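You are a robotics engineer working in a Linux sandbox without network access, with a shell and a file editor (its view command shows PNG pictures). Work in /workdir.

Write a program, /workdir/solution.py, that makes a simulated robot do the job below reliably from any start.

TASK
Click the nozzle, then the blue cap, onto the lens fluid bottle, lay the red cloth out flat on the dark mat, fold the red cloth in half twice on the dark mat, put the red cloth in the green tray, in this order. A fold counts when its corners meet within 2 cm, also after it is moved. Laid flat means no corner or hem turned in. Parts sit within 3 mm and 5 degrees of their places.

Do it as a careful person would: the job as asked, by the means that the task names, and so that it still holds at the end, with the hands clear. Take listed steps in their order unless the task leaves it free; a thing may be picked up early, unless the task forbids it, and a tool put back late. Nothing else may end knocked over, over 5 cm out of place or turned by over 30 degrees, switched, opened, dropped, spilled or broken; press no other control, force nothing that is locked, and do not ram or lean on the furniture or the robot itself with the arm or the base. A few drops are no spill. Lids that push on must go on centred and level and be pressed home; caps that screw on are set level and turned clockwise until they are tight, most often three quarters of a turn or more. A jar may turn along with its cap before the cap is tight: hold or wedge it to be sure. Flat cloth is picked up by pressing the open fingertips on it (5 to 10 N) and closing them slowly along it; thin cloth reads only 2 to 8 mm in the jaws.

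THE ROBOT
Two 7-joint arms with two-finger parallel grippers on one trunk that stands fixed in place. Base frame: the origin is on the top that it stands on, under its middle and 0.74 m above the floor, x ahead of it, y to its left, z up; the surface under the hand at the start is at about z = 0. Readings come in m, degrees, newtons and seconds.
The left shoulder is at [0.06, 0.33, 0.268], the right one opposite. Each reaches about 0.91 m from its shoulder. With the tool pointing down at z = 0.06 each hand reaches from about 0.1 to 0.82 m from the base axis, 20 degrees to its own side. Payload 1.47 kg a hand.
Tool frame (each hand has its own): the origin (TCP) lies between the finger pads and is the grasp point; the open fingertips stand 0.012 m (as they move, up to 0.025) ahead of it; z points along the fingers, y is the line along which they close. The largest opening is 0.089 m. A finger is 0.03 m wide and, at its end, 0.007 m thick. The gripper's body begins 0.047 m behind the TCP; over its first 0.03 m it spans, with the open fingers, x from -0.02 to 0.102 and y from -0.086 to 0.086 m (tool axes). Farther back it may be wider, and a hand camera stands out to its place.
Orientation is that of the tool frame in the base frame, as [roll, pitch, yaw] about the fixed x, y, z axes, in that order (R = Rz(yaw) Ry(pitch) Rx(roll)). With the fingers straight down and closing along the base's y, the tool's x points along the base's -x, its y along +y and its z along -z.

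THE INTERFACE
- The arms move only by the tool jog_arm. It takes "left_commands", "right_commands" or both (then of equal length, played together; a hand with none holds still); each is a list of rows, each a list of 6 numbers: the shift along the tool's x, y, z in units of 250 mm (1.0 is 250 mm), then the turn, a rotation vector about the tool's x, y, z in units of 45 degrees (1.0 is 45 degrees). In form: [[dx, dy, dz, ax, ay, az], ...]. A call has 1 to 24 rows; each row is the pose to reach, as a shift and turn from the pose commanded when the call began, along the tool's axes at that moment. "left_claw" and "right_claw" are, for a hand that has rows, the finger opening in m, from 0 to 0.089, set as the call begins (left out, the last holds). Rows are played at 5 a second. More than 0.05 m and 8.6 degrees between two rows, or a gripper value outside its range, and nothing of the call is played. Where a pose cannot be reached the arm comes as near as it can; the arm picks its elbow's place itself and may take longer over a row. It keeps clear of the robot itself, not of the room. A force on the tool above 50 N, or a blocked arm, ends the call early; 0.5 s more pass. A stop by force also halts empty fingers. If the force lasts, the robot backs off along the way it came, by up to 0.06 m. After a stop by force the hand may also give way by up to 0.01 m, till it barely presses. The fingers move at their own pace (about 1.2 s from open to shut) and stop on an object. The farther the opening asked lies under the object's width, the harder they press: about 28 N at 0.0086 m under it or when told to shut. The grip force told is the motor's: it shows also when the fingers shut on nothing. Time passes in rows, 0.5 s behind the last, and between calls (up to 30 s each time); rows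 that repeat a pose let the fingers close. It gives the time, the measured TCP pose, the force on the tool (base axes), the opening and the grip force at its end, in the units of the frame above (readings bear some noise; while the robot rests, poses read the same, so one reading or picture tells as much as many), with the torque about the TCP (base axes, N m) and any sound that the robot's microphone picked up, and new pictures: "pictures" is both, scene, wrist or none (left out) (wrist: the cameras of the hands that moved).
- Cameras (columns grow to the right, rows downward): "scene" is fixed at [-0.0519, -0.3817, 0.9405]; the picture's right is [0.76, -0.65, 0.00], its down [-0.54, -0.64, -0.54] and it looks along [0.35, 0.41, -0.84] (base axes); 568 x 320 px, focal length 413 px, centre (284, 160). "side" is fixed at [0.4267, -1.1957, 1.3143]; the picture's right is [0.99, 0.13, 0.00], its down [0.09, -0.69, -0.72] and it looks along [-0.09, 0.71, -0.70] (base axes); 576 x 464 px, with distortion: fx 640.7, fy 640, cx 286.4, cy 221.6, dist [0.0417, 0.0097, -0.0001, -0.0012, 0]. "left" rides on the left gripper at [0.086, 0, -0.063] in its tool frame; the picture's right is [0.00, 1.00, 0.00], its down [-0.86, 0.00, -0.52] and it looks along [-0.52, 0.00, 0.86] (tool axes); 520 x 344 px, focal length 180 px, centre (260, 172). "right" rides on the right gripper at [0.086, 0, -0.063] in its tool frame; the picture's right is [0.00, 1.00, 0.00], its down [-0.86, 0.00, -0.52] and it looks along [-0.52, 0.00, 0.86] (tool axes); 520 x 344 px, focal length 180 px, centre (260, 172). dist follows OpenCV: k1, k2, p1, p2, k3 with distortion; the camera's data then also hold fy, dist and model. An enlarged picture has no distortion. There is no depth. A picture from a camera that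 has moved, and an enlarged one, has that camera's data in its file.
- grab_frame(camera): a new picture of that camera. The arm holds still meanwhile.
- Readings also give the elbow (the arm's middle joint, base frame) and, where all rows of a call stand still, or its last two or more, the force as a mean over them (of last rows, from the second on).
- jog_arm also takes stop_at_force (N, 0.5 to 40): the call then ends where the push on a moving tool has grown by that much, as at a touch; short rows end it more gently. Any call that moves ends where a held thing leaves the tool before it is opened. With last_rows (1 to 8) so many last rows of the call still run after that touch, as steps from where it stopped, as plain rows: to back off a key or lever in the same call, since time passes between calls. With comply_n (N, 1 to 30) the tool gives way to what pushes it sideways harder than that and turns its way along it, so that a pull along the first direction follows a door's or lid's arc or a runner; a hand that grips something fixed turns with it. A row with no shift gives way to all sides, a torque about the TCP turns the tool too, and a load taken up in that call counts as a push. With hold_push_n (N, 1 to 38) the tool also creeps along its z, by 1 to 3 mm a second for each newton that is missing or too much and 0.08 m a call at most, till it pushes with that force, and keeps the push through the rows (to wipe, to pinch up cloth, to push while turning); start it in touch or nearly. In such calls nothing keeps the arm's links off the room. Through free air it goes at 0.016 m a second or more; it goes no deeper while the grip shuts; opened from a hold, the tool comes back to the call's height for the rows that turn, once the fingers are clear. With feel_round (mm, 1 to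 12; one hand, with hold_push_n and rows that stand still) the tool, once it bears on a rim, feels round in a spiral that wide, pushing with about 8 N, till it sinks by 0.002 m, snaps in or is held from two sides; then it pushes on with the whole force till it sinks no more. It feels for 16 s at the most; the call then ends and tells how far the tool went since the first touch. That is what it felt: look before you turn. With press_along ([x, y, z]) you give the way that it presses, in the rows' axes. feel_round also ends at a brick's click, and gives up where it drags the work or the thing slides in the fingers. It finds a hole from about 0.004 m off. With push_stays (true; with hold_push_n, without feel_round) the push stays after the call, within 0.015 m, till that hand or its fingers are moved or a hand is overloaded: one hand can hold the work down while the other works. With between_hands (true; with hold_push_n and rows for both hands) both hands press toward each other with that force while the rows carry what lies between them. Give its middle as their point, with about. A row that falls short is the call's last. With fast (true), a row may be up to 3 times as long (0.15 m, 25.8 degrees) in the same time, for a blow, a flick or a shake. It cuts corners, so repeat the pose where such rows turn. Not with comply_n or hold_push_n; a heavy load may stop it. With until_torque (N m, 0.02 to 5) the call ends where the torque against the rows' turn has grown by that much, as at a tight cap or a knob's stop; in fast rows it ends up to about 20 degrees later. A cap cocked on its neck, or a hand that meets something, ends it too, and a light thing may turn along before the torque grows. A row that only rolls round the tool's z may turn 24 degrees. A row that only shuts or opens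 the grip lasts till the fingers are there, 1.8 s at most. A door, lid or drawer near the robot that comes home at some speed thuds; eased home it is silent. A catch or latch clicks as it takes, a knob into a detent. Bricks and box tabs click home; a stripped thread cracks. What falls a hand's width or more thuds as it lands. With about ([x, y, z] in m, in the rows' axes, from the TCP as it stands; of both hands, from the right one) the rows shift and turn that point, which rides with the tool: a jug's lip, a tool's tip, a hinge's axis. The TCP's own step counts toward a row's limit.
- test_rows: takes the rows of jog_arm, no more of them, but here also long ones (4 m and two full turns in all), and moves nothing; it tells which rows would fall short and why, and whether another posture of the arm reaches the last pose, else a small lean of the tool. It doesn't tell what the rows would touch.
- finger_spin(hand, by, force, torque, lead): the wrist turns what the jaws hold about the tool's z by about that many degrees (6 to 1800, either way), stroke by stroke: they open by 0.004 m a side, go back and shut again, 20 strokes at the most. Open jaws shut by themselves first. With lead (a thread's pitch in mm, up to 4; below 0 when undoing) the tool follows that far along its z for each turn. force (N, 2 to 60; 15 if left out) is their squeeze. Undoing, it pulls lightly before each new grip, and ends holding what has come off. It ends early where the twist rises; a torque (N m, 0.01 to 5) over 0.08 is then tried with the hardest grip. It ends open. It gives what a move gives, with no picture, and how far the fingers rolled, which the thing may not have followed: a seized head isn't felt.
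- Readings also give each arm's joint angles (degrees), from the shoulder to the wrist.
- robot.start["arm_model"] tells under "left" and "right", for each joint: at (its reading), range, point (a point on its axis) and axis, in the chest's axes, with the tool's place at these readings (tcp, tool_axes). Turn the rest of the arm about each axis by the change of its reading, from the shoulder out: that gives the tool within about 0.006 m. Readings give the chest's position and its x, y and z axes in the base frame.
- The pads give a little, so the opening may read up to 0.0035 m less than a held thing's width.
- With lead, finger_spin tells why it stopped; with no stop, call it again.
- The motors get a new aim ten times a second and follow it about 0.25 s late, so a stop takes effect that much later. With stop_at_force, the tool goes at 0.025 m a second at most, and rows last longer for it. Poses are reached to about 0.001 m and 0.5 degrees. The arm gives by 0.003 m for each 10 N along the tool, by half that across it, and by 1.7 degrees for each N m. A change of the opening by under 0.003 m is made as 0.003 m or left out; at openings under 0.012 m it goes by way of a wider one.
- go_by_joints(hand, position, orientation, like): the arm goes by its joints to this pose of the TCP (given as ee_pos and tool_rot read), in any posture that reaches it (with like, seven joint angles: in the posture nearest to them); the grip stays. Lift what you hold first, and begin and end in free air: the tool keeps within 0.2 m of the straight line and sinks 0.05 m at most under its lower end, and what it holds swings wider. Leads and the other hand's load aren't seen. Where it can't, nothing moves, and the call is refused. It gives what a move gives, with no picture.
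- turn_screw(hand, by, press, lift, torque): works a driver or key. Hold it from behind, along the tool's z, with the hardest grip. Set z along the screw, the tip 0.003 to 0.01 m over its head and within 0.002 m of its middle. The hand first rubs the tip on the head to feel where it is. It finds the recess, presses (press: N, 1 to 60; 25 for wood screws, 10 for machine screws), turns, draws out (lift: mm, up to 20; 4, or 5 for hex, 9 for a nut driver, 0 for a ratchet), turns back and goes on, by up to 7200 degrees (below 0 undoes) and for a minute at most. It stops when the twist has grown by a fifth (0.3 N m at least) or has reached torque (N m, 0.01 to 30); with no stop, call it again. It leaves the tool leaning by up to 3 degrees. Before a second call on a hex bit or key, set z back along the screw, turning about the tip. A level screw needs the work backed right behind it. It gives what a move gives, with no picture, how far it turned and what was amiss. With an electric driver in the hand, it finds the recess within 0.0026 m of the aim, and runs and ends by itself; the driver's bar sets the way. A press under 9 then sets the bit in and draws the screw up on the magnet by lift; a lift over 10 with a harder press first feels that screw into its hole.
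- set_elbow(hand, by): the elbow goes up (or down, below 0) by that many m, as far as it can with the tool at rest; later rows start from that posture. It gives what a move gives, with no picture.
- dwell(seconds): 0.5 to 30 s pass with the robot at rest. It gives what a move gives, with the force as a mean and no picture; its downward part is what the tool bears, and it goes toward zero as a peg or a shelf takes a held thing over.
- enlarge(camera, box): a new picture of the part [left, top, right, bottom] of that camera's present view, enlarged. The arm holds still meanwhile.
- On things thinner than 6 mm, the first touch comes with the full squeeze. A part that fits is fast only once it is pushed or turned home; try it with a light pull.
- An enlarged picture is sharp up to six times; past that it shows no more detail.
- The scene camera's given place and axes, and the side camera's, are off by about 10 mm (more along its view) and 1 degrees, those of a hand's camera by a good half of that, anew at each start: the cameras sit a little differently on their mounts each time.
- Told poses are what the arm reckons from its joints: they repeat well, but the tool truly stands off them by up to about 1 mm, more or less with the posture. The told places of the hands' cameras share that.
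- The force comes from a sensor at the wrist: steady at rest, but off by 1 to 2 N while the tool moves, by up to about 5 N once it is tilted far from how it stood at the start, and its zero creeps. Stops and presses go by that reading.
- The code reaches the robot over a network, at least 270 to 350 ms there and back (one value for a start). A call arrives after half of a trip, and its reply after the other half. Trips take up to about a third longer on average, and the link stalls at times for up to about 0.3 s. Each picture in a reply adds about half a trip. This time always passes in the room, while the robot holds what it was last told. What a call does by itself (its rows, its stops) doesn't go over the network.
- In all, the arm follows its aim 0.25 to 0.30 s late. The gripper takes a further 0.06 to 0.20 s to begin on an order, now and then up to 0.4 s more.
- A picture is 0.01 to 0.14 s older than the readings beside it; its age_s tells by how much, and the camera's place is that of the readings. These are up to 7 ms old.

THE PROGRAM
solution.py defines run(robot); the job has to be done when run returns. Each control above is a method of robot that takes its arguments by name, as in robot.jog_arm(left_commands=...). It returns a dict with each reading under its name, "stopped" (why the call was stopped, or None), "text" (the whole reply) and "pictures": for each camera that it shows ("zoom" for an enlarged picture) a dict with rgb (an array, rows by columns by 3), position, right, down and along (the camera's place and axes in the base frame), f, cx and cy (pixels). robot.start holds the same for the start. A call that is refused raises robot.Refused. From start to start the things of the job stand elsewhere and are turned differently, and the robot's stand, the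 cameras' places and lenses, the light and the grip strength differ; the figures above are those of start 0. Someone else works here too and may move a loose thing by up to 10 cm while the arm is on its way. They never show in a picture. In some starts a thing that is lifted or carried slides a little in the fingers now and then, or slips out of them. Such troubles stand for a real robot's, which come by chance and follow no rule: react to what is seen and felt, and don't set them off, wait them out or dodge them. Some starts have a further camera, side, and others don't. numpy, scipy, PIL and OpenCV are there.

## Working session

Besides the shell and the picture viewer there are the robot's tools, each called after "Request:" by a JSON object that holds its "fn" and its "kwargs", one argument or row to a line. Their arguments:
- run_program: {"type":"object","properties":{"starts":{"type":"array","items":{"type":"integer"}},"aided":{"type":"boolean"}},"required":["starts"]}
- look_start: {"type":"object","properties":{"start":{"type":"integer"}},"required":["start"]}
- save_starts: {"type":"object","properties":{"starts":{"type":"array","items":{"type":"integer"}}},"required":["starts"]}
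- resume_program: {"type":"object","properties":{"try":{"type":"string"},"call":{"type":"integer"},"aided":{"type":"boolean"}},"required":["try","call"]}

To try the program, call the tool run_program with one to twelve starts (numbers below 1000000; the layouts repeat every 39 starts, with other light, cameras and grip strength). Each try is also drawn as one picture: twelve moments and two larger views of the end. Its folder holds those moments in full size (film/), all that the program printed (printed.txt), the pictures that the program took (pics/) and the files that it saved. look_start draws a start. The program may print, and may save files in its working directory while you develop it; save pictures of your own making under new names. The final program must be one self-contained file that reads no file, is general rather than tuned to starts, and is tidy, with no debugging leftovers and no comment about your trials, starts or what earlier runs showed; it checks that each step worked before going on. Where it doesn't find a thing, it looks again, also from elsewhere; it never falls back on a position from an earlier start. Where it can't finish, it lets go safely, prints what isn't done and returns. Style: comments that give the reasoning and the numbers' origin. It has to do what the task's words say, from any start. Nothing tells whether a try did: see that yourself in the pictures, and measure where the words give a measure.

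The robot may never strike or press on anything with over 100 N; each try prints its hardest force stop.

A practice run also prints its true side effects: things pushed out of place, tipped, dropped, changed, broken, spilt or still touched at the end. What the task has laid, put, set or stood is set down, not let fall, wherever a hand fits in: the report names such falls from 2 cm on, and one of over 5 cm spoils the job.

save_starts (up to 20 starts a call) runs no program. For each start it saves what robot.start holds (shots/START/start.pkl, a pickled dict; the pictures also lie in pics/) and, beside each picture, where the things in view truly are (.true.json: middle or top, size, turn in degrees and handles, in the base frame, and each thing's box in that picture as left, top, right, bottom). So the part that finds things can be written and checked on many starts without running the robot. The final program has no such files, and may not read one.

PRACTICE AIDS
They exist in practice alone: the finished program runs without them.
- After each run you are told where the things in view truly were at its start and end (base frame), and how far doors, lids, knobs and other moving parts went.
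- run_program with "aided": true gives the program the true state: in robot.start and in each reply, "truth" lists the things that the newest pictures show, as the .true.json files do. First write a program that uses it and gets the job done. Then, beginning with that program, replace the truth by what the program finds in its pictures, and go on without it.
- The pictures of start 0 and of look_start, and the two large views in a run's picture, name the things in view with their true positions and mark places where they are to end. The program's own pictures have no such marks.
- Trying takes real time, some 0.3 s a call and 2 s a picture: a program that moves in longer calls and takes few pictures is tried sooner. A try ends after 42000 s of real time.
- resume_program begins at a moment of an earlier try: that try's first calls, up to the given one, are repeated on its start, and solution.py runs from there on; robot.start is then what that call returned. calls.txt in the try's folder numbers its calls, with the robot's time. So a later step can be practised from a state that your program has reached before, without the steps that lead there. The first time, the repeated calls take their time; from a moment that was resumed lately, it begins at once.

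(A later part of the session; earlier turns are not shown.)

```bash
cd /workdir && cat dev/flatten.py
```

```text
def grips_at(shape, tip, toward):
    """Places to pinch a tip, each with the azimuth of the ridge that the jaws will raise; the best first."""
    arms = sorted(tip.arms, key=lambda arm: -arm @ toward)
    if 72 < tip.angle < 108 and tip.chance > 0.3:
        # A square corner is taken just inside one hem, best with the ridge along the line that will be
        # pulled taut; a tab stays under the outer finger, which later draws the ridge out again.
        grips = [(tip.xy + along * 0.013 + across * 0.031, azimuth(-along)) for along, across in (arms, arms[::-1])]
        grips = [grip for grip in grips if shape.depth(grip[0]) > 0.007]
        if grips:
            return grips
    # Otherwise go in toward the bulk of the cloth nearby: a crease made close to a corner stays as a dog-ear.
    cloth = shape.plan.place(np.argwhere(shape.mask)[::5, ::-1])
    inward = unit(cloth[np.linalg.norm(cloth - tip.xy, axis=1) < 0.06].mean(axis=0) - tip.xy)
    if tip.angle > 140:
        return [(tip.xy + inward * 0.031, azimuth(inward) + 90 + turn) for turn in (0, 30, -30)]
    return [(tip.xy + inward * 0.045, azimuth(-inward) + turn) for turn in (0, 35, -35)]


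def pair_worth(shape, a, b):
    """How well two tips promise to open the cloth. Best are the two ends of one hem."""
    length, worth = dist(a.xy, b.xy), 0.0
    for tip, other in ((a, b), (b, a)):
        aside = np.degrees(np.arccos(np.clip(max(arm @ unit(other.xy - tip.xy) for arm in tip.arms), -1, 1)))
        worth += tip.chance * np.interp(aside, (12, 35), (2.0, 1.0))
    # Tips farther apart than a hem is long would fold the cloth to a triangle.
    return worth + np.interp(length, (0.15, 0.27, 0.305, 0.33), (0.0, 1.0, 1.0, -0.5 if shape.area < 0.4 * SIDE ** 2 else -2.5))


def hem_pairs(shape, corner):
    """(worth, corner, point) for points part of the way along a corner's two hems.

    Hung from such a pair, the cloth lets the corner's other hem fall straight, which brings out the next corner.
    """
    for way, length in itertools.product((1, -1), (0.17, 0.2, 0.145)):
        along = shape.follow(corner, way)
        beyond = along[np.linalg.norm(shape.line[along] - corner.xy, axis=1) > length]
        if len(beyond):
            point = Tip(shape, beyond[0])
            point.angle, point.chance = 180, 0.0
            point.k = "h"  #DEV
            # Of a heap, hardly any other tip is what it seems.
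            yield 2 * corner.chance + 8 * min(shape.straight_run(corner, way), 0.15) - 3 * abs(length - 0.17) \
                + (0.7 if shape.area < 0.4 * SIDE ** 2 else -0.4), corner, point


class Flattener(ClothWork):
    """Lays the cloth out flat on the mat."""

    def __init__(self, bench):
        super().__init__(bench)
        self.random = np.random.default_rng(0)
        self.last_held, self.missed, self.last_area, self.chanciness = [], [], 0.0, 0.0
        # The flat cloth is to lie as far right as tray and bottle allow, for the right arm's reach.
        mat = self.room.mat
        for y in np.arange(max(mat.middle[1] - 0.06, 0.10), mat.middle[1] + 0.08, 0.01):
            sheet = Rectangle((0.41, y), 0, (SIDE + 0.08, SIDE))
            hem = np.linspace(*sheet.corners()[2:], 9)
            if self.room.tray.outside(hem).min() > 0.04 and sheet.outside(self.room.things["bottle"]) > 0.07:
                break
        self.place = sheet.middle

    def lay_flat(self):
        """Spread the cloth by its best corners until it lies open, then sweep out what is left."""
        swept, pulls = [], 0
        for _ in range(ROUNDS):
            shape = self.view(tag="flat")
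            on_mat = self.room.mat.outside(shape.line).max() < 0 < self.room.tray.outside(shape.line).min() - 0.005
            lies_open = shape.area > 0.8 * SIDE ** 2 and shape.sides.min() > 0.22 and shape.missing.max() < 0.03
            if on_mat and lies_open:
                faults = self.faults(shape)
                LOG("FAULTS", [(round(1000 * f[0]), f[1], f[2]) for f in faults if f[0] > 0.008])  #DEV
                if self.sweep_worst(shape, faults, swept):
                    continue
                # A corner that was once turned in keeps a slight curl, which shortens its lane.
                if max(faults)[0] < 0.014:
                    if pulls < 2 and self.square_up(shape):
                        pulls += 1
                        continue
                    return shape
            # What sweeping leaves is folded under. A large flap falls open when the cloth hangs; a
            # small one has set, and has to come to the top.
            stuck = shape.area < self.last_area + 0.03 * SIDE ** 2
            turn_over = on_mat and lies_open and (stuck or shape.area > 0.97 * SIDE ** 2)
            plan = self.plan_spread(shape, stuck, turn_over)
            swept, pulls, self.last_held, self.last_area = [], 0, [], 0.0 if turn_over else shape.area
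            if plan:
                self.spread(*plan)
            else:
                self.fetch(shape)
        raise Failed("the cloth would not lie flat")

    def fetch(self, shape):
        """Lift the cloth by one tip, so that it unfolds by its weight, and draw it out on the mat."""
        options = []
        for tip in shape.tips:
            worth = tip.chance + 0.2 * self.random.random()
            for xy, ridge in grips_at(shape, tip, tip.arms[0])[:2]:
                for hand in HANDS:
                    for yaw in (ridge, ridge + 180):
                        pose = astride(hand, xy, yaw)
                        # In the end the cloth trails behind the hand as it lay, with the same face up.
                        last = pose.yaw + wrap(azimuth(-self.DRAW[hand]) - azimuth(tip.inward))
                        twist = abs(last - arm_azimuth(hand, self.place))
                        if self.grip_room({hand: pose}) > 0:
                            cost = np.linalg.norm(pose.lean) / 30 + max(twist - 100, 0) / 200 + arm_radius(hand, xy)
                            options.append((worth - cost - 30 * strain({hand: pose}), hand, pose, last))
        if not options:
            raise Failed("the cloth shows no tip to take it by")
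        _, hand, pose, last = max(options, key=lambda option: option[0])
        mark(self, [pose.xy], "fetch " + hand[0])  #DEV
        if self.pinch({hand: pose}):
            self.draw_out(hand, last)
        else:
            self.withdraw([hand])

    DRAW = {"left": heading(80), "right": heading(-80)}     # each hand draws toward its own side

    def draw_out(self, hand, yaw):
        """Carry the cloth, hanging from one hand, to the other side of the mat and draw it back across."""
        bench, way = self.bench, self.DRAW[hand]
        held = bench.aim[hand].but(lean=(0, 0))
        yaw = np.clip(yaw, *(arm_azimuth(hand, self.place) + np.array([-125, 125])))
        middle = self.room.mat.middle
        ends = [Pose(self.place + way * 0.15 + (-0.05, 0.03 + aside), 0.03, yaw) for aside in np.arange(0, 0.08, 0.01)]
        end = max(ends, key=lambda end: min(self.room.margin({hand: within_reach(hand, end.but(xy=end.xy + way * 0.02))}), 0.008)).xy
        start = end - way * 0.335
        start[1] = np.clip(start[1], middle[1] - 0.13, bench.parking["left"].xy[1] - 0.22)
        # Hanging by a corner the cloth is 0.41 m long; from 0.54 m it clears the bottle.
        high = [held.but(z=0.25), held.but(z=0.54), Pose((held.xy + start) / 2, 0.54, (held.yaw + yaw) / 2),
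                Pose(start, 0.48, yaw)]
        bench.move({hand: [within_reach(hand, pose) for pose in high]}, rest=5)
        low = [Pose(start + way * 0.01, 0.40, yaw)] + [Pose(end + way * run, z, yaw) for run, z in ((-0.025, 0.07), (0.005, 0.045), (0, 0.03))]
        bench.move({hand: [within_reach(hand, pose) for pose in low]}, speed=0.15)
        self.unpinch([hand], way)
        self.room.things["cloth"] = self.place

    def plan_spread(self, shape, stuck, turn_over):
        """The most promising pair of tips that the two hands can take, with the way to carry them."""
        offers = [(pair_worth(shape, a, b), a, b) for a, b in itertools.combinations(shape.tips, 2)]
        offers += [pair for tip in shape.tips if tip.chance > 0.4 and not turn_over for pair in hem_pairs(shape, tip)]
        pairs = []
        for worth, a, b in offers:
            # The same two tips again would only bring the same result.
            again = sum(min(dist(xy, a.xy), dist(xy, b.xy)) < 0.07 for xy in self.last_held) == 2
            missed = sum(min(dist(xy, a.xy), dist(xy, b.xy)) < 0.05 for xy in self.missed)
            if dist(a.xy, b.xy) > 0.12 and worth > 0:
                pairs.append((worth + self.chanciness * self.random.random() - 2.0 * (again and stuck) - missed, a, b))
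        self.chanciness = min(self.chanciness + 0.1, 0.5)
        for _, a, b in sorted(pairs, key=lambda pair: -pair[0])[:12]:
            ways = [*self.ways_to_hang(shape, a, b, turn_over), *self.ways_to_hang(shape, b, a, turn_over)]
            if ways:
                LOG("PAIR", a.k, b.k, round(dist(a.xy, b.xy), 2), "worth %.2f" % _, "over", turn_over)  #DEV
                return max(ways, key=lambda option: option[0])[1:]
        return None

    def stances(self, shape, hand, tip, toward):
        """(cost, pose) for the ways in which a hand can stand on a tip."""
        for rank, (xy, ridge) in enumerate(grips_at(shape, tip, toward)):
            for flip, lean in itertools.product((0, 180), (0, 12)):
                # Hands that stand close have to lean away from each other.
                pose = astride(hand, xy, ridge + flip, heading(ridge) * lean * np.sign(heading(ridge) @ toward))
                if self.grip_room({hand: pose}) > 0.002:
                    yield rank / 200 + flip / 90000 + np.linalg.norm(pose.lean) / 1500, pose

    def ways_to_hang(self, shape, left, right, turn_over):
        """Workable ways (score, grips, path, direction of the lay) for these tips in these hands."""
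        line = unit(left.xy - right.xy)
        if abs(wrap(90 - azimuth(line))) > 115:
            return
        stances = itertools.product(self.stances(shape, "left", left, -line), self.stances(shape, "right", right, line))
        grips = ((a + b, dict(zip(HANDS, poses))) for (a, b), poses in
                 sorted((tuple(zip(*pair)) for pair in stances), key=lambda pair: sum(pair[0])))
        for cost, poses in itertools.islice((grip for grip in grips if self.grip_room(grip[1]) > 0.002), 6):
            # Drawn on the way that it already trails, the cloth keeps the same face up.
            middle, turn = midpoint(poses), wrap(90 - bearing(poses))
            way = 1 if ((middle - shape.middle) @ heading(-turn) > -0.02) != turn_over else -1
            hang = np.array([0.225 if way > 0 else self.room.mat.middle[0] + 0.18, self.place[1]])
            # Off the mat the cloth goes up first, to pass over the bottle.
            shares = np.linspace(0, 1, 7) ** (1 if self.room.mat.outside(shape.middle) < 0 else 2.2)
            path = [carried(upright(poses), middle + (hang - middle) * t, z, turn * t)
                    for t, z in zip(shares, (0.14, 0.25, 0.36, 0.38, 0.38, 0.38, 0.38))]
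            # Near the end of its range a wrist stops turning along, and the cloth twists instead.
            twist = 0.0
            for step, share in zip(path, shares):
                for hand, limits in (("left", (-150, 140)), ("right", (-105, 190))):
                    free, middle_yaw = step[hand].yaw, arm_azimuth(hand, step[hand].xy)
                    yaw = free + (np.clip(free, *limits) - free) * min(1, 3 * share)
                    step[hand].yaw = np.clip(yaw, middle_yaw - 163, middle_yaw + 163)
                    twist = max(twist, abs(step[hand].yaw - free))
            steps = [poses] + [eased(step) for step in path]
            halfway = [{hand: a[hand].toward(b[hand], 0.5) for hand in HANDS} for a, b in zip(steps, steps[1:])]
            room = min(self.path_room(path), *(self.room.margin(step) + 0.005 for step in halfway))
            if room > 0.002:
                room = min(room, 0.01) + min(self.path_room(self.lay_path(path[-1], way, self.place[1])[-1:]), 0) / 2
                yield room - (abs(turn) + 10 * twist) / 30000 - cost, poses, path, way

    @staticmethod
    def lay_path(poses, way, y):
        """The cloth hangs 0.245 m long; drawing it 0.04 m farther than that pulls it straight."""
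        return [carried(upright(poses), np.array([midpoint(poses)[0] + way * run, y]), z)
                for run, z in ((0.02, 0.31), (0.245, 0.07), (0.29, 0.045), (0.285, 0.03))]

    def pull_taut(self):
        """Part the hands until the cloth between them pulls with 2 N, then ease off."""
        bench = self.bench
        poses = dict(bench.aim)
        middle, z = midpoint(poses), poses["left"].z
        # Grips on opposite corners are 0.35 m apart; a pull along that line would skew the weave.
        bench.move(carried(poses, middle, z, wider=0.34 - width(poses)), speed=0.025, stop_at_force=2)
        return carried(poses, middle, z, wider=width(bench.aim) - 0.005 - width(poses))

    def spread(self, poses, path, way):
        """Hang the cloth from two tips, pull them apart and draw it down flat across the mat."""
        bench = self.bench
        mark(self, [p.xy for p in poses.values()], "way %d" % way)  #DEV
        held = self.pinch(poses)
        self.missed = [] if len(held) == 2 else self.missed + [poses[hand].xy for hand in HANDS if hand not in held]
        if len(held) < 2:
            return self.unpinch(HANDS)
        bench.move(by_hand(path))
        taut = self.pull_taut()
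        held = self.holding(HANDS)
        LOG("TAUT %.3f" % width(taut), held)  #DEV
        if len(held) < 2:
            for hand in HANDS:
                if hand not in held:
                    bench.park(hand)
            for hand in held:
                self.draw_out(hand, bench.aim[hand].yaw)
            return
        bench.move(taut, rest=5)
        lays = [self.lay_path(taut, way, self.place[1] + aside) for aside in np.arange(0, 0.09, 0.01)]
        lay = max(lays, key=lambda lay: min(self.path_room(lay[1:]), 0.008))
        bench.move(by_hand(lay), speed=0.15)
        self.last_held = [bench.aim[hand].xy for hand in HANDS]
        self.unpinch(HANDS, (way, 0))
        self.room.things["cloth"] = midpoint(lay[-1]) - (way * 0.11, 0)

    def faults(self, shape):
        """(shortfall, side, share) for the lanes along both hems and the middle, toward each side."""
        return [(SIDE - np.ptp(shape.span(*shape.lane(side, share))), side, share)
                for side in range(4) for share in (0.02, 0.5, 0.98)]

    def sweep_worst(self, shape, faults, swept):
        """Sweep along the lane that falls shortest, unless that has proved of no use. True if it swept."""
        options = []
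        for shortfall, side, share in faults:
            start, end = shape.lane(side, share)
            # The fault lies at the end where the outline falls back, or else where the shading is uneven.
            cut = dist(start, end) - shape.span(start, end)[1]
            start, end = shape.lane(side, np.clip(share, 0.06, 0.94))
            way = unit(end - start)
            rough = shape.roughness(end - way * 0.08, end - way * 0.006)
            in_vain = [was for xy, along, was in swept if was < shortfall + 0.004
                       and dist(xy, end) < 0.06 and (along @ way > 0.7 or shortfall > 0.014)]
            if shortfall > 0.008 and not in_vain and sum(was < shortfall + 0.004 for _, _, was in swept[-2:]) < 2:
                options.append((shortfall + 2 * cut + rough / 50, shortfall, start, end))
        for _, shortfall, start, end in sorted(options, key=lambda option: -option[0]):
            way = unit(end - start)
            # The finger starts behind the free edge of anything that is folded back, and runs out past the hem.
            if len(swept) < 5 and self.sweep(start + way * 0.045, end - way * (shortfall + 0.035), start + way * (SIDE + 0.012)):
                swept.append((end, way, shortfall))
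                return True
        return False

    def sweep(self, pin, start, end):
        """Hold the cloth down with one hand and slide the other's fingertips over it. False if they can't."""
        bench, way, options = self.bench, unit(end - start), []
        for hand in HANDS:
            for lean, side, turn in np.ndindex(3, 2, 4):
                poses = {hand: by_fingertips(hand, start, azimuth(way) + 90 + 180 * side, way * 12 * lean),
                         OTHER[hand]: by_fingertips(OTHER[hand], pin, azimuth(way) + 90 * turn)}
                last = within_reach(hand, poses[hand].but(xy=poses[hand].xy + end - start))
                room = min(self.grip_room(poses), self.grip_room({**poses, hand: last}))
                options.append((min(room, 0.015) - strain(poses), room, hand, poses, last))
        _, room, hand, poses, last = max(options, key=lambda option: option[0])
        LOG("SWEEP room %.3f" % room, hand, start, end)  #DEV
        if room < 0:
            return False
        mark(self, [start, end], "sweep")  #DEV
        self.hover(poses)
        self.set_on(poses, 0.012)
        bench.stay([OTHER[hand]], 3, hold_push_n=8)
        bench.stay([hand], 2, hold_push_n=3)
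        bench.move({hand: last.but(z=bench.aim[hand].z)}, speed=0.04, rest=1, hold_push_n=3)
        self.withdraw(HANDS)
        return True

    def square_up(self, shape):
        """Pull the shorter diagonal out: a woven cloth keeps a skew, which would part the folded corners."""
        diagonals = np.linalg.norm(shape.corners[:2] - shape.corners[2:], axis=1)
        LOG("SKEW", diagonals)  #DEV
        if np.ptp(diagonals) < 0.006:
            return False
        ends = shape.corners[int(np.argmin(diagonals))::2]
        for a, b in (ends, ends[::-1]):
            way = unit(b - a)
            if self.sweep(a + way * 0.04, b - way * 0.04, b + way * (np.ptp(diagonals) / 2 + 0.006 - 0.04)):
                return True
        return False
```

```bash
cd /workdir && for d in runs/037_start*; do echo "== $d"; grep -E "^(OFF|PICK|PINCH|FOLD2|STAGE fold2)" $d/log.txt | awk '/OFF before 1/{p=1} p' | grep -v "OFF c[0-3]" | cut -c1-150 | sed 's/, /,/g' | head -24; done 2>/dev/null | head -190
```

```text
== runs/037_start1
OFF before 1 e [139,-145,146,-148] u [151,141,-144,-147]
PINCH [('left',0.0019,27.9),('right',0.0019,27.7)]
OFF hung 1 e [20,-11,-1,-4] u [145,141,-149,-150] z [39,37,32,34] top 0.18 spread 31
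OFF laid 1 e [-116,-121,-129,-131] u [154,146,-145,-148] z [1,2,1,2] top 0.024 spread 9
OFF released 1 e [-109,-113,-121,-124] u [154,147,-144,-147] z [1,3,1,2] top 0.015 spread 8
PICK tilt 42
FOLD2 room 0.012 lean [array([-7.,-4.]),array([2.,1.])] ridge 33 width 0.145
OFF before 2 e [147,149,-144,-152] u [-68,-71,-70,-67]
PICK grip2 (0.069,0.038)
PINCH [('left',0.0029,27.9),('right',0.0031,10.0)]
OFF tent 2 e [81,81,-87,-98] u [-77,-78,-68,-65] z [1,2,2,1] top 0.089 spread 180
OFF hung 2 e [-10,-4,-16,-9] u [-69,-73,-67,-52] z [48,47,52,32] top 0.194 spread 26
OFF laid 2 e [-130,-125,-135,-152] u [-70,-74,-66,-60] z [2,2,4,1] top 0.037 spread 30
OFF released 2 e [-124,-118,-128,-145] u [-69,-74,-66,-60] z [2,2,4,1] top 0.018 spread 30
STAGE fold2 spread 30
PICK how So
PINCH [('right',0.0043,5.8)]
PICK how So
PINCH [('right',0.0089,26.9)]
== runs/037_start10
OFF before 1 e [144,-146,140,-144] u [148,146,-136,-138]
PINCH [('left',0.0019,28.0),('right',0.0019,28.2)]
OFF hung 1 e [-3,-13,18,-6] u [143,145,-135,-140] z [35,36,39,35] top 0.18 spread 25
OFF laid 1 e [-125,-127,-122,-130] u [145,144,-146,-144] z [3,12,1,4] top 0.024 spread 9
OFF released 1 e [-118,-120,-115,-123] u [144,144,-146,-144] z [3,12,1,4] top 0.014 spread 9
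PICK tilt 42
FOLD2 room 0.015 lean [array([-7.,-4.]),array([2.,1.])] ridge 33 width 0.148
OFF before 2 e [147,145,-144,-143] u [-60,-68,-75,-73]
PICK grip2 (0.074,0.043)
PINCH [('left',0.0027,27.8),('right',0.0034,28.3)]
OFF tent 2 e [88,86,-88,-89] u [-69,-74,-74,-74] z [1,3,14,3] top 0.084 spread 178
OFF hung 2 e [-18,-1,-34,-24] u [-67,-69,-71,-71] z [48,47,48,45] top 0.189 spread 33
OFF laid 2 e [-135,-129,-137,-140] u [-67,-73,-71,-72] z [3,1,13,4] top 0.034 spread 15
OFF released 2 e [-129,-122,-130,-133] u [-67,-73,-72,-72] z [3,1,13,4] top 0.014 spread 15
STAGE fold2 spread 15
PICK how So
PINCH [('right',0.0061,10.6)]
PICK how V
PINCH [('right',0.0106,16.4)]
== runs/037_start13
OFF before 1 e [145,-141,144,-141] u [144,147,-150,-146]
PINCH [('left',0.002,27.5),('right',0.002,28.1)]
OFF hung 1 e [-3,-2,12,-3] u [144,139,-144,-153] z [35,32,15,49] top 0.179 spread 38
OFF laid 1 e [-121,-131,-142,-115] u [148,141,-145,-154] z [1,3,1,1] top 0.024 spread 29
OFF released 1 e [-114,-124,-135,-108] u [148,141,-145,-154] z [1,3,1,1] top 0.018 spread 29
PICK tilt 42
FOLD2 room 0.009 lean [array([-7.,-5.]),array([2.,1.])] ridge 35 width 0.146
OFF before 2 e [143,152,-143,-150] u [-79,-51,-70,-60]
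PICK grip2 (0.074,0.043)
PINCH [('left',0.0096,27.5),('right',0.01,27.6)]
STAGE fold2 none
PINCH [('left',0.002,27.8),('right',0.002,28.5)]
PINCH [('left',0.002,27.7),('right',0.002,28.3)]
PINCH [('left',0.002,28.1),('right',0.002,27.6)]
PINCH [('left',0.002,28.2),('right',0.002,27.7)]
== runs/037_start15
OFF before 1 e [141,-145,145,-145] u [144,149,-142,-140]
PINCH [('left',0.002,27.6),('right',0.002,27.9)]
OFF hung 1 e [-10,-17,3,0] u [136,142,-150,-149] z [37,33,33,34] top 0.178 spread 10
OFF laid 1 e [-122,-131,-126,-130] u [140,144,-153,-151] z [1,2,2,2] top 0.023 spread 10
OFF released 1 e [-115,-124,-120,-123] u [140,144,-152,-151] z [1,2,2,2] top 0.012 spread 10
PICK tilt 25
FOLD2 room 0.008 lean [array([-6.,-5.]),array([2.,1.])] ridge 36 width 0.149
OFF before 2 e [145,144,-151,-146] u [-68,-71,-68,-59]
PICK grip2 (0.074,0.043)
PINCH [('left',0.0027,27.7),('right',0.0032,12.5)]
OFF tent 2 e [99,92,-86,-85] u [-64,-69,-73,-64] z [1,2,2,1] top 0.09 spread 185
OFF hung 2 e [7,13,-18,-16] u [-62,-70,-72,-62] z [33,51,49,49] top 0.194 spread 32
OFF laid 2 e [-139,-113,-129,-126] u [-60,-73,-71,-62] z [1,1,4,2] top 0.041 spread 30
OFF released 2 e [-133,-106,-122,-120] u [-59,-73,-70,-62] z [1,1,4,2] top 0.021 spread 31
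STAGE fold2 spread 31
PICK how So
PINCH [('right',0.0036,27.5)]
== runs/037_start17
OFF before 1 e [143,-149,145,-148] u [144,141,-150,-145]
PINCH [('left',0.002,23.4),('right',0.0106,27.5)]
OFF hung 1 e [3,0,8,-21] u [140,147,-151,-133] z [37,35,45,35] top 0.181 spread 35
OFF laid 1 e [-116,-129,-112,-134] u [142,149,-151,-138] z [1,2,1,4] top 0.024 spread 25
OFF released 1 e [-108,-117,-105,-127] u [143,150,-149,-135] z [1,2,1,4] top 0.015 spread 26
PICK tilt 42
FOLD2 room 0.011 lean [array([-7.,-5.]),array([2.,1.])] ridge 35 width 0.148
OFF before 2 e [154,140,-145,-138] u [-58,-80,-68,-59]
PICK grip2 (0.069,0.038)
PINCH [('left',0.0026,16.7),('right',0.0109,26.4)]
STAGE fold2 none
== runs/037_start20
OFF before 1 e [139,-143,147,-148] u [146,151,-145,-142]
PINCH [('left',0.0019,28.0),('right',0.0019,27.5)]
OFF hung 1 e [1,0,13,-1] u [142,150,-144,-145] z [38,34,31,31] top 0.18 spread 14
OFF laid 1 e [-112,-124,-128,-134] u [147,151,-145,-144] z [1,1,1,2] top 0.023 spread 12
OFF released 1 e [-107,-119,-121,-127] u [147,150,-145,-144] z [1,1,1,1] top 0.014 spread 13
PICK tilt 25
FOLD2 room 0.014 lean [array([-7.,-5.]),array([2.,1.])] ridge 34 width 0.149
OFF before 2 e [147,147,-147,-144] u [-70,-76,-71,-59]
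PICK grip2 (0.074,0.043)
PINCH [('left',0.0103,27.7),('right',0.0031,7.3)]
STAGE fold2 none
PICK tilt 42
FOLD2 room 0.014 lean [array([-7.,-5.]),array([2.,1.])] ridge 35 width 0.151
OFF before 2 e [131,122,-131,-134] u [-82,-88,-65,-73]
PICK grip2 (0.069,0.038)
PINCH [('left',0.0029,27.8),('right',0.0031,8.7)]
OFF tent 2 e [81,67,-65,-66] u [-87,-92,-66,-73] z [1,1,1,2] top 0.1 spread 148
OFF hung 2 e [-20,28,-24,-24] u [-82,-82,-63,-71] z [50,73,72,71] top 0.204 spread 55
OFF laid 2 e [-135,-105,-115,-119] u [-81,-93,-65,-69] z [1,1,3,4] top 0.044 spread 32
OFF released 2 e [-128,-98,-108,-112] u [-81,-93,-65,-69] z [1,1,3,4] top 0.016 spread 32
STAGE fold2 spread 32
PICK how Sc
PINCH [('right',0.0053,18.3)]
PICK how Sc
== runs/037_start24
== runs/037_start27
OFF before 1 e [140,-142,150,-146] u [155,151,-136,-139]
PINCH [('left',0.002,28.1),('right',0.002,28.4)]
OFF hung 1 e [6,-3,10,11] u [170,141,-119,-150] z [52,33,16,46] top 0.179 spread 43
OFF laid 1 e [-109,-130,-144,-116] u [168,141,-123,-153] z [1,3,2,1] top 0.028 spread 41
OFF released 1 e [-102,-116,-138,-110] u [168,143,-122,-150] z [1,3,3,1] top 0.028 spread 40
PICK tilt 42
FOLD2 room 0.014 lean [array([-10., -6.]),array([3.,2.])] ridge 32 width 0.136
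OFF before 2 e [132,159,-134,-159] u [-75,-46,-65,-52]
PICK grip2 (0.069,0.038)
PINCH [('left',0.0036,4.9),('right',0.0032,10.7)]
OFF tent 2 e [79,104,-67,-100] u [-71,-42,-72,-61] z [3,1,2,1] top 0.089 spread 204
OFF hung 2 e [10,12,-9,-3] u [-56,-38,-67,-54] z [53,35,71,32] top 0.195 spread 51
OFF laid 2 e [-127,-141,-114,-147] u [-61,-38,-70,-57] z [1,1,3,1] top 0.038 spread 41
OFF released 2 e [-120,-134,-108,-140] u [-61,-38,-71,-57] z [1,1,3,1] top 0.028 spread 42
STAGE fold2 spread 42
PICK how Sc
PINCH [('right',0.004,28.1)]
PICK how So
PINCH [('right',0.0036,27.7)]
== runs/037_start31
== runs/037_start5
== runs/037_start6
== runs/037_start8
OFF before 1 e [145,-148,145,-143] u [150,145,-140,-150]
PINCH [('left',0.002,27.7),('right',0.0016,24.8)]
OFF hung 1 e [17,-4,21,5] u [149,143,-132,-151] z [36,33,42,41] top 0.18 spread 24
OFF laid 1 e [-116,-126,-103,-111] u [153,137,-132,-159] z [1,3,1,1] top 0.025 spread 28
OFF released 1 e [-112,-122,-91,-97] u [150,135,-131,-158] z [1,3,1,1] top 0.016 spread 28
PICK tilt 42
FOLD2 room 0.006 lean [array([-6.,-5.]),array([2.,1.])] ridge 38 width 0.146
OFF before 2 e [127,153,-140,-155] u [-59,-67,-76,-66]
PICK grip2 (0.069,0.038)
PINCH [('left',0.0036,9.9),('right',0.0032,11.6)]
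OFF tent 2 e [70,87,-88,-110] u [-61,-76,-69,-57] z [1,1,2,1] top 0.088 spread 198
OFF hung 2 e [-16,1,-20,-14] u [-55,-69,-69,-44] z [56,46,52,19] top 0.194 spread 42
OFF laid 2 e [-121,-119,-134,-162] u [-55,-78,-69,-46] z [4,1,4,1] top 0.037 spread 53
OFF released 2 e [-114,-112,-127,-155] u [-55,-78,-69,-46] z [4,1,4,1] top 0.029 spread 53
STAGE fold2 spread 53
PICK how So
PINCH [('right',0.004,9.9)]
PICK how Sc
PINCH [('right',0.0036,27.6)]
```

```bash
cd /workdir && grep -h "^TEST" runs/039_start*/log.txt | sort -k2,2 | cut -c1-130; ls runs/039_start*/o_*S* | head -60; cat tools/sheet.py
```

```text
TEST A k 10 phase 7 inset 18 len 250 211 w 0.0109 g 20.0 t 2.4 bottom 4 -8 top 7 -8
TEST A k 13 phase -12 inset 13 len 275 262 w 0.0019 g 10.2 t 2.4 bottom 3 -2 top 11 -2
TEST A k 13 phase 1 inset 26 len 281 273 w 0.0015 g 28.2 t 7.9 bottom 5 -1 top 15 -3
TEST A k 13 phase 12 inset 9 len 274 257 w 0.0 g 18.0 t 8.7 bottom -4 -4 top -1 -4
TEST A k 13 phase 8 inset 33 len 254 246 w 0.0 g 22.9 t 9.3 bottom -2 1 top 7 -0
TEST A k 16 phase 5 inset 2 len 244 255 w 0.0 g 20.6 t 8.5 bottom 2 -6 top 0 -5
TEST A k 7 phase -5 inset 24 len 295 290 w 0.0016 g 28.3 t 7.7 bottom 9 8 top 15 12
TEST A k 7 phase 1 inset 21 len 273 246 w 0.0 g 22.5 t 8.5 bottom -8 -2 top -11 -4
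TEST B k 10 phase -10 inset -5 len 297 274 w 0.0017 g 27.7 t 2.9 bottom 15 9 top 22 12
TEST B k 10 phase -13 inset 15 len 287 294 w 0.002 g 15.6 t 2.8 bottom 1 5 top 18 17
TEST B k 10 phase 12 inset 6 len 268 275 w 0.0015 g 24.0 t 7.4 bottom 6 2 top -1 9
TEST B k 10 phase 3 inset 13 len 292 295 w 0.0019 g 25.1 t 3.0 bottom 4 9 top 20 16
TEST B k 10 phase 9 inset 8 len 286 269 w 0.0029 g 27.7 t 2.9 bottom 9 27 top 10 26
TEST B k 13 phase 0 inset 29 len 288 273 w 0.0016 g 28.0 t 2.9 bottom 4 9 top 21 6
TEST B k 13 phase 19 inset 25 len 256 265 w 0.0021 g 27.6 t 2.7 bottom 8 10 top 19 13
TEST B k 5 phase -21 inset 27 len 279 262 w 0.0019 g 28.3 t 2.5 bottom -2 -3 top -5 15
TEST M k 10 phase -11 inset 16 len 292 296 w 0.0019 g 28.3 t 2.6 bottom 17 12 top 24 19
TEST M k 10 phase -7 inset -7 len 260 231 w 0.0019 g 27.5 t 7.4 bottom 16 4 top 19 1
TEST M k 10 phase 10 inset 21 len 258 244 w 0.0029 g 27.9 t 2.8 bottom 14 12 top 22 15
TEST M k 10 phase 10 inset 24 len 293 297 w 0.0019 g 28.1 t 7.7 bottom 16 9 top 23 15
TEST M k 10 phase 2 inset 29 len 285 266 w 0.0019 g 28.1 t 7.6 bottom 9 -3 top 32 29
TEST M k 13 phase 3 inset 11 len 240 246 w 0.0112 g 19.9 t 2.4 bottom 25 -6 top 25 -7
TEST M k 16 phase 10 inset 27 len 276 250 w 0.0021 g 28.0 t 7.9 bottom 11 0 top 15 -1
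TEST M k 5 phase 22 inset 36 len 218 218 w 0.0108 g 18.9 t 2.5 bottom -7 22 top -9 9
TEST M k 7 phase 9 inset 2 len 274 260 w 0.0112 g 28.4 t 2.4 bottom 3 14 top 3 17
TEST S k 10 phase -13 inset 19 len 280 264 w 0.0029 g 27.9 t 2.6 bottom 31 13 top 30 28
TEST S k 10 phase 13 inset 21 len 261 283 w 0.0116 g 24.2 t 2.3 bottom 22 16 top 32 18
TEST S k 10 phase 3 inset 28 len 271 256 w 0.0027 g 27.7 t 3.2 bottom 13 10 top 19 23
TEST S k 10 phase 4 inset 17 len 243 248 w 0.0112 g 19.4 t 2.5 bottom 18 -3 top 15 -4
TEST S k 16 phase 2 inset 3 len 288 252 w 0.0113 g 27.9 t 2.5 bottom 19 12 top 27 12
TEST S k 4 phase -1 inset 7 len 290 268 w 0.0117 g 28.6 t 2.4 bottom 16 18 top 14 26
TEST S k 4 phase -10 inset 25 len 295 287 w 0.0102 g 20.7 t 2.4 bottom 19 17 top 19 22
TEST S k 4 phase -2 inset 0 len 290 283 w 0.0103 g 27.9 t 2.4 bottom 17 26 top 19 24
TEST S k 7 phase 8 inset 18 len 247 246 w 0.0113 g 28.2 t 2.4 bottom -3 19 top -7 21
TEST T k 16 phase -11 inset 5 len 263 263 w 0.0031 g 6.3 t 7.0 bottom 26 -1 top 35 9
TEST T k 16 phase -5 inset 25 len 279 276 w 0.0 g 23.0 t 3.0 bottom -9 3 top -5 2
TEST T k 16 phase -6 inset 20 len 288 270 w 0.0112 g 25.7 t 4.0 bottom 32 9 top 35 3
TEST T k 16 phase 10 inset 26 len 288 265 w 0.0 g 22.8 t 3.4 bottom 0 10 top -0 9
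TEST T k 16 phase 4 inset 12 len 281 283 w 0.0033 g 4.9 t 7.2 bottom 17 18 top 38 21
TEST T k 4 phase 11 inset 28 len 263 270 w 0.0093 g 25.6 t 3.4 bottom 19 34 top 19 33
TEST T k 5 phase -11 inset -15 len 254 228 w 0.0019 g 27.5 t 3.5 bottom 14 -4 top 14 10
TEST T k 7 phase -1 inset 11 len 275 252 w 0.0023 g 28.0 t 3.8 bottom 3 40 top 10 37
TEST U k 10 phase 22 inset 30 len 249 249 w 0.0021 g 27.8 t 3.3 bottom 20 18 top 19 19
TEST U k 10 phase 8 inset 13 len 294 288 w 0.0031 g 8.7 t 7.4 bottom 27 28 top 43 39
TEST U k 13 phase 9 inset 24 len 293 275 w 0.0024 g 28.0 t 3.1 bottom 19 28 top 27 22
TEST U k 16 phase 10 inset 37 len 288 281 w 0.0031 g 7.6 t 7.2 bottom 28 25 top 37 23
TEST U k 4 phase -14 inset 20 len 288 281 w 0.0024 g 27.8 t 3.1 bottom 17 27 top 15 23
TEST U k 5 phase -25 inset 28 len 289 238 w 0.0083 g 20.5 t 3.7 bottom 16 14 top 18 18
TEST U k 5 phase 5 inset 0 len 270 256 w 0.0112 g 24.9 t 3.5 bottom 20 32 top 21 25
TEST U k 7 phase -12 inset 27 len 274 257 w 0.0027 g 28.1 t 4.0 bottom 1 36 top 9 35
TEST U k 7 phase -14 inset -9 len 279 242 w 0.0113 g 28.1 t 3.5 bottom 1 17 top 0 22
TEST U k 7 phase 11 inset 23 len 251 264 w 0.0099 g 27.6 t 3.3 bottom 14 2 top 14 12
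TEST a k 10 phase -2 inset 5 len 297 293 w 0.0 g 22.9 t 3.0 bottom 3 8 top 6 8
TEST a k 10 phase -7 inset 21 len 293 294 w 0.0006 g 27.8 t 2.8 bottom 0 -1 top 6 6
TEST a k 10 phase 10 inset 28 len 256 246 w 0.0019 g 27.3 t 3.0 bottom -1 -1 top 1 -0
TEST a k 13 phase -1 inset -4 len 261 228 w 0.0 g 22.9 t 3.1 bottom 3 1 top 0 1
TEST a k 13 phase 9 inset 24 len 254 221 w 0.0016 g 27.7 t 2.7 bottom 5 0 top 16 -1
TEST a k 16 phase 12 inset 16 len 257 271 w 0.0 g 22.4 t 2.9 bottom 4 1 top 9 0
TEST a k 4 phase -15 inset 28 len 292 273 w 0.0015 g 27.8 t 2.8 bottom 2 6 top -2 22
TEST a k 7 phase -15 inset 21 len 268 253 w 0.0 g 20.8 t 2.8 bottom -2 -5 top -3 -4
runs/039_start1/o_05S16seed_r.jpg
runs/039_start1/o_06S16drawn_r.jpg
runs/039_start1/o_07S16shut_r.jpg
runs/039_start11/o_03f1Sshut_l.jpg
runs/039_start11/o_04f1Sshut_r.jpg
runs/039_start11/o_07S4seed_r.jpg
runs/039_start11/o_08S4drawn_r.jpg
runs/039_start11/o_09S4shut_r.jpg
runs/039_start14/o_03f1Sshut_l.jpg
runs/039_start14/o_04f1Sshut_r.jpg
runs/039_start15/o_03f1Sshut_l.jpg
runs/039_start15/o_04f1Sshut_r.jpg
runs/039_start15/o_16S10seed_r.jpg
runs/039_start15/o_17S10drawn_r.jpg
runs/039_start15/o_18S10shut_r.jpg
runs/039_start16/o_03f1Sshut_l.jpg
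runs/039_start16/o_04f1Sshut_r.jpg
runs/039_start16/o_16S10seed_r.jpg
runs/039_start16/o_17S10drawn_r.jpg
runs/039_start16/o_18S10shut_r.jpg
runs/039_start20/o_03f1Sshut_l.jpg
runs/039_start20/o_04f1Sshut_r.jpg
runs/039_start20/o_16S10seed_r.jpg
runs/039_start20/o_17S10drawn_r.jpg
runs/039_start20/o_18S10shut_r.jpg
runs/039_start22/o_05S4seed_r.jpg
runs/039_start22/o_06S4drawn_r.jpg
runs/039_start22/o_07S4shut_r.jpg
runs/039_start26/o_07S7seed_r.jpg
runs/039_start26/o_08S7drawn_r.jpg
runs/039_start26/o_09S7shut_r.jpg
runs/039_start4/o_03S10seed_r.jpg
runs/039_start4/o_04S10drawn_r.jpg
runs/039_start4/o_05S10shut_r.jpg
runs/039_start7/o_03f1Sseed_r.jpg
runs/039_start7/o_04f1Sdrawn_r.jpg
runs/039_start7/o_05f1Sshut_l.jpg
runs/039_start7/o_08S4seed_r.jpg
runs/039_start7/o_09S4drawn_r.jpg
runs/039_start7/o_10S4shut_r.jpg
import sys,cv2,numpy as np,glob,os
def sheet(files,out,cols=3,w=520):
    ims=[]
    for f in files:
        im=cv2.imread(f) if isinstance(f,str) else f
        im=cv2.resize(im,(w,int(w*im.shape[0]/im.shape[1])),interpolation=cv2.INTER_AREA)
        if isinstance(f,str): cv2.putText(im,os.path.basename(f)[:-4],(4,14),0,0.45,(0,255,255),1)
        ims.append(im)
    rows=[]
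    for i in range(0,len(ims),cols):
        r=ims[i:i+cols]; h=max(x.shape[0] for x in r)
        r=[np.pad(x,((0,h-x.shape[0]),(0,0),(0,0))) for x in r]
        while len(r)<cols: r.append(np.zeros_like(r[0]))
        rows.append(np.hstack(r))
    cv2.imwrite(out,np.vstack(rows))
if __name__=='__main__':
    cols=int(sys.argv[1]); w=int(sys.argv[2])
    sheet(sys.argv[3:],'/workdir/views/s.png',cols,w)
```

```bash
cd /workdir && python3 tools/sheet.py 6 300 runs/039_start11/o_0[789]S4* runs/039_start22/o_0[567]S4* runs/039_start7/o_08S4* runs/039_start7/o_09S4* runs/039_start7/o_10S4* runs/039_start4/o_0[345]S10* runs/039_start1/o_0[567]S16* runs/039_start16/o_1[678]S10* $(ls runs/039_start*/o_*U4[ds]* runs/039_start*/o_*U10[ds]* runs/039_start*/o_*U13[ds]* runs/039_start*/o_*U16[ds]* | head -12)
```

```text
(no output)
```

View /workdir/views/s.png

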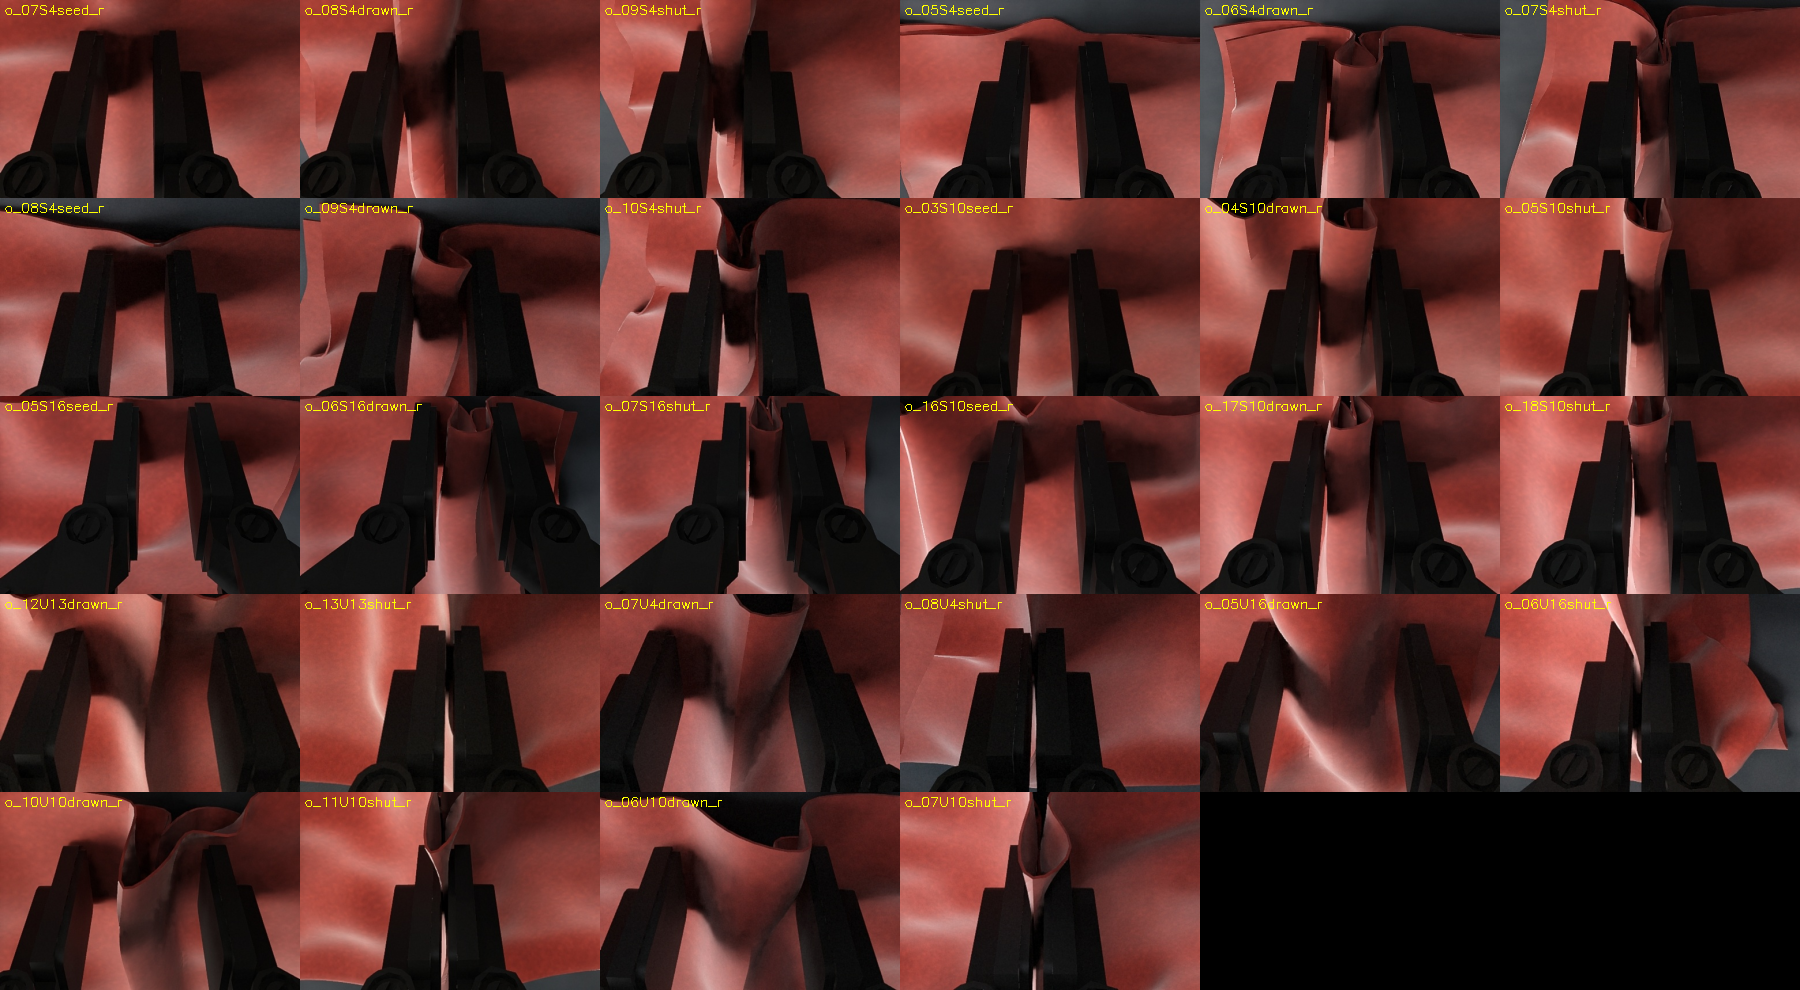

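```bash
cd /workdir; for d in runs/039_start*; do echo "$d $(grep -c '^LOOK' $d/log.txt) $(grep -E '^OFF released' $d/log.txt | cut -c1-120) | $(grep -E '^LOOK [0-9]+ strip' $d/log.txt | head -1 | cut -c1-110)"; done; cat dev/res.py; cat dev/r14.py | head -12; tail -5 runs/039_start1/calls.txt
```

```text
runs/039_start1 9 OFF released 1 e [-120, -122, -118, -107] u [152, 151, -145, -123] z [1, 9, 1, 2] top 0.013 spread 24 | LOOK 8 strip call 165 t 363.0 area 0.522 open 0.5 top 0.013 sides [148. 301. 144. 296.] miss [-2.  4.  3.  0.]
runs/039_start10 7  | 
runs/039_start11 9 OFF released 1 e [-93, -115, -104, -123] u [144, 152, -149, -141] z [1, 1, 1, 3] top 0.02 spread 24 | LOOK 8 strip call 176 t 376.3 area 0.551 open 0.54 top 0.02 sides [154. 305. 156. 296.] miss [ 3.  8. 11.  1.]
runs/039_start14 7 OFF released 1 e [-103, -121, -102, -110] u [144, 142, -149, -153] z [1, 1, 1, 2] top 0.016 spread 18 | LOOK 6 strip call 140 t 293.2 area 0.522 open 0.5 top 0.016 sides [143. 299. 148. 298.] miss [-3.  3.  3.  3.]
runs/039_start15 8 OFF released 1 e [-103, -108, -104, -127] u [137, 154, -150, -140] z [1, 1, 4, 1] top 0.014 spread 26 | LOOK 7 strip call 160 t 332.2 area 0.532 open 0.52 top 0.014 sides [141. 308. 155. 295.] miss [-1.  4. 12. -2.
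runs/039_start16 9 OFF released 1 e [-116, -102, -87, -115] u [149, 142, -117, -133] z [1, 3, 1, 1] top 0.024 spread 32 | LOOK 8 strip call 196 t 425.3 area 0.506 open 0.49 top 0.024 sides [146. 295. 145. 288.] miss [-0.  4. 12.  2.
runs/039_start20 8 OFF released 1 e [-99, -107, -102, -126] u [140, 154, -152, -142] z [1, 1, 1, 1] top 0.015 spread 25 | LOOK 7 strip call 151 t 293.0 area 0.535 open 0.52 top 0.015 sides [140. 307. 157. 297.] miss [-3.  5. 11.  2.
runs/039_start22 9 OFF released 1 e [-120, -134, -121, -117] u [149, 148, -148, -145] z [1, 5, 5, 5] top 0.011 spread 15 | LOOK 8 strip call 158 t 335.8 area 0.520 open 0.51 top 0.011 sides [146. 297. 146. 294.] miss [ 1. -0.  2. -1.
runs/039_start26 9 OFF released 1 e [-92, -136, -117, -119] u [154, 145, -139, -152] z [1, 1, 1, 1] top 0.016 spread 45 | LOOK 8 strip call 158 t 328.2 area 0.538 open 0.53 top 0.016 sides [164. 305. 141. 288.] miss [10. 11.  3. -1.
runs/039_start4 9 OFF released 1 e [-119, -123, -79, -118] u [127, 125, -131, -157] z [4, 5, 18, 1] top 0.022 spread 50 | LOOK 8 strip call 157 t 341.7 area 0.483 open 0.46 top 0.022 sides [145. 289. 148. 263.] miss [-2.  3.  6. -1.
runs/039_start7 8 OFF released 1 e [-83, -117, -128, -120] u [160, 151, -131, -138] z [1, 1, 1, 2] top 0.017 spread 35 | LOOK 7 strip call 159 t 316.6 area 0.520 open 0.5 top 0.017 sides [159. 298. 136. 293.] miss [-2. 11.  3. 10.]
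runs/039_start9 0  | 

import glob,os
def resume(robot):
    t=robot.start['time']; run=None
    for d in sorted(glob.glob('/workdir/runs/'+RESUME+'*')):
        if os.path.exists(d+'/calib.pkl') and any(abs(float(l.split()[1])-t)<5 and int(l.split()[0])==CALLS.get(d.split('start')[-1]) for l in open(d+'/calls.txt') if l[0].isdigit()): run=d
    b=Bench(Spy(robot)); b.mounts,mid,yaw,size=pickle.load(open(run+'/calib.pkl','rb')); r=b.room; r.mat=Rectangle(mid,yaw,size)
    b.note(b.robot.grab_frame(camera='scene')); T=b.robot.truth
    s=int(run.split('start')[-1])%39
    for f in glob.glob(f'/workdir/shots/{s}/pics/*.true.json'):
        for q in json.load(open(f))['things']: T.setdefault(q['name'],q)
    r.tray=Rectangle(T['green tray']['centre'][:2],T['green tray']['yaw'],(0.222,0.222)); r.things['bottle']=np.array(T['lens fluid bottle']['centre'][:2]); r.things['cloth']=np.array(T['red cloth']['centre'][:2])
    b.parking['left']=Pose((0.26,max(0.48,mid[1]+0.36)),0.28,10); V.rng=np.random.default_rng(time.time_ns()%10**9); LOG('RESUMED',run); return b
def own(w,tag,hands=HANDS,zoom=True):
    b=w.bench
    for h in hands:
        pic=b.picture(h)
        DATA.append(dict(tag=tag,n=COUNT[0],pic=pic.data,mount=b.mounts[h],truth=b.robot.truth['red cloth'],hand=h,aim={k:(p.p,p.yaw,p.lean) for k,p in b.aim.items()}))
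        im=b.robot.enlarge(camera=h,box=[160,170,360,302])['pictures']['zoom']['rgb'] if zoom else pic.rgb
        SHOT[0]+=1; cv2.imwrite(f'o_{SHOT[0]:02d}{tag}_{h[0]}.jpg',im[:,:,::-1])
SHOT=[0]
RESUME='037_start15'; CALLS={'15':252}
def shot(w,tag,hands=('right',),box=(190,195,330,287)):
    b=w.bench
    for h in hands:
        im=b.robot.enlarge(camera=h,box=list(box))['pictures']['zoom']['rgb']
        SHOT[0]+=1; cv2.imwrite(f'o_{SHOT[0]:02d}{tag}_{h[0]}.jpg',im[:,:,::-1])
def run(robot):
    b=resume(robot); fo=Folder(b); sh=fo.view('strip'); closed=heading(35)
    def gather(poses,opening,draw,push=7.0,thickness=0.012):
        fo.hover(poses); fo.set_on(poses,opening,thickness); b.stay(poses,3,hold_push_n=push); shot(fo,'set',box=(150,170,370,315))
        for g in np.linspace(opening,opening-draw,5)[1:]:
            b.move({h:p.but(z=b.aim[h].z) for h,p in poses.items()},rest=1,hold_push_n=push,claw=g); shot(fo,'g%.0f'%(g*1000),box=(150,170,370,315))
284 529.5 s jog_arm
285 534.1 s go_by_joints
286 536.9 s go_by_joints
287 537.3 s grab_frame
288 537.9 s enlarge
```

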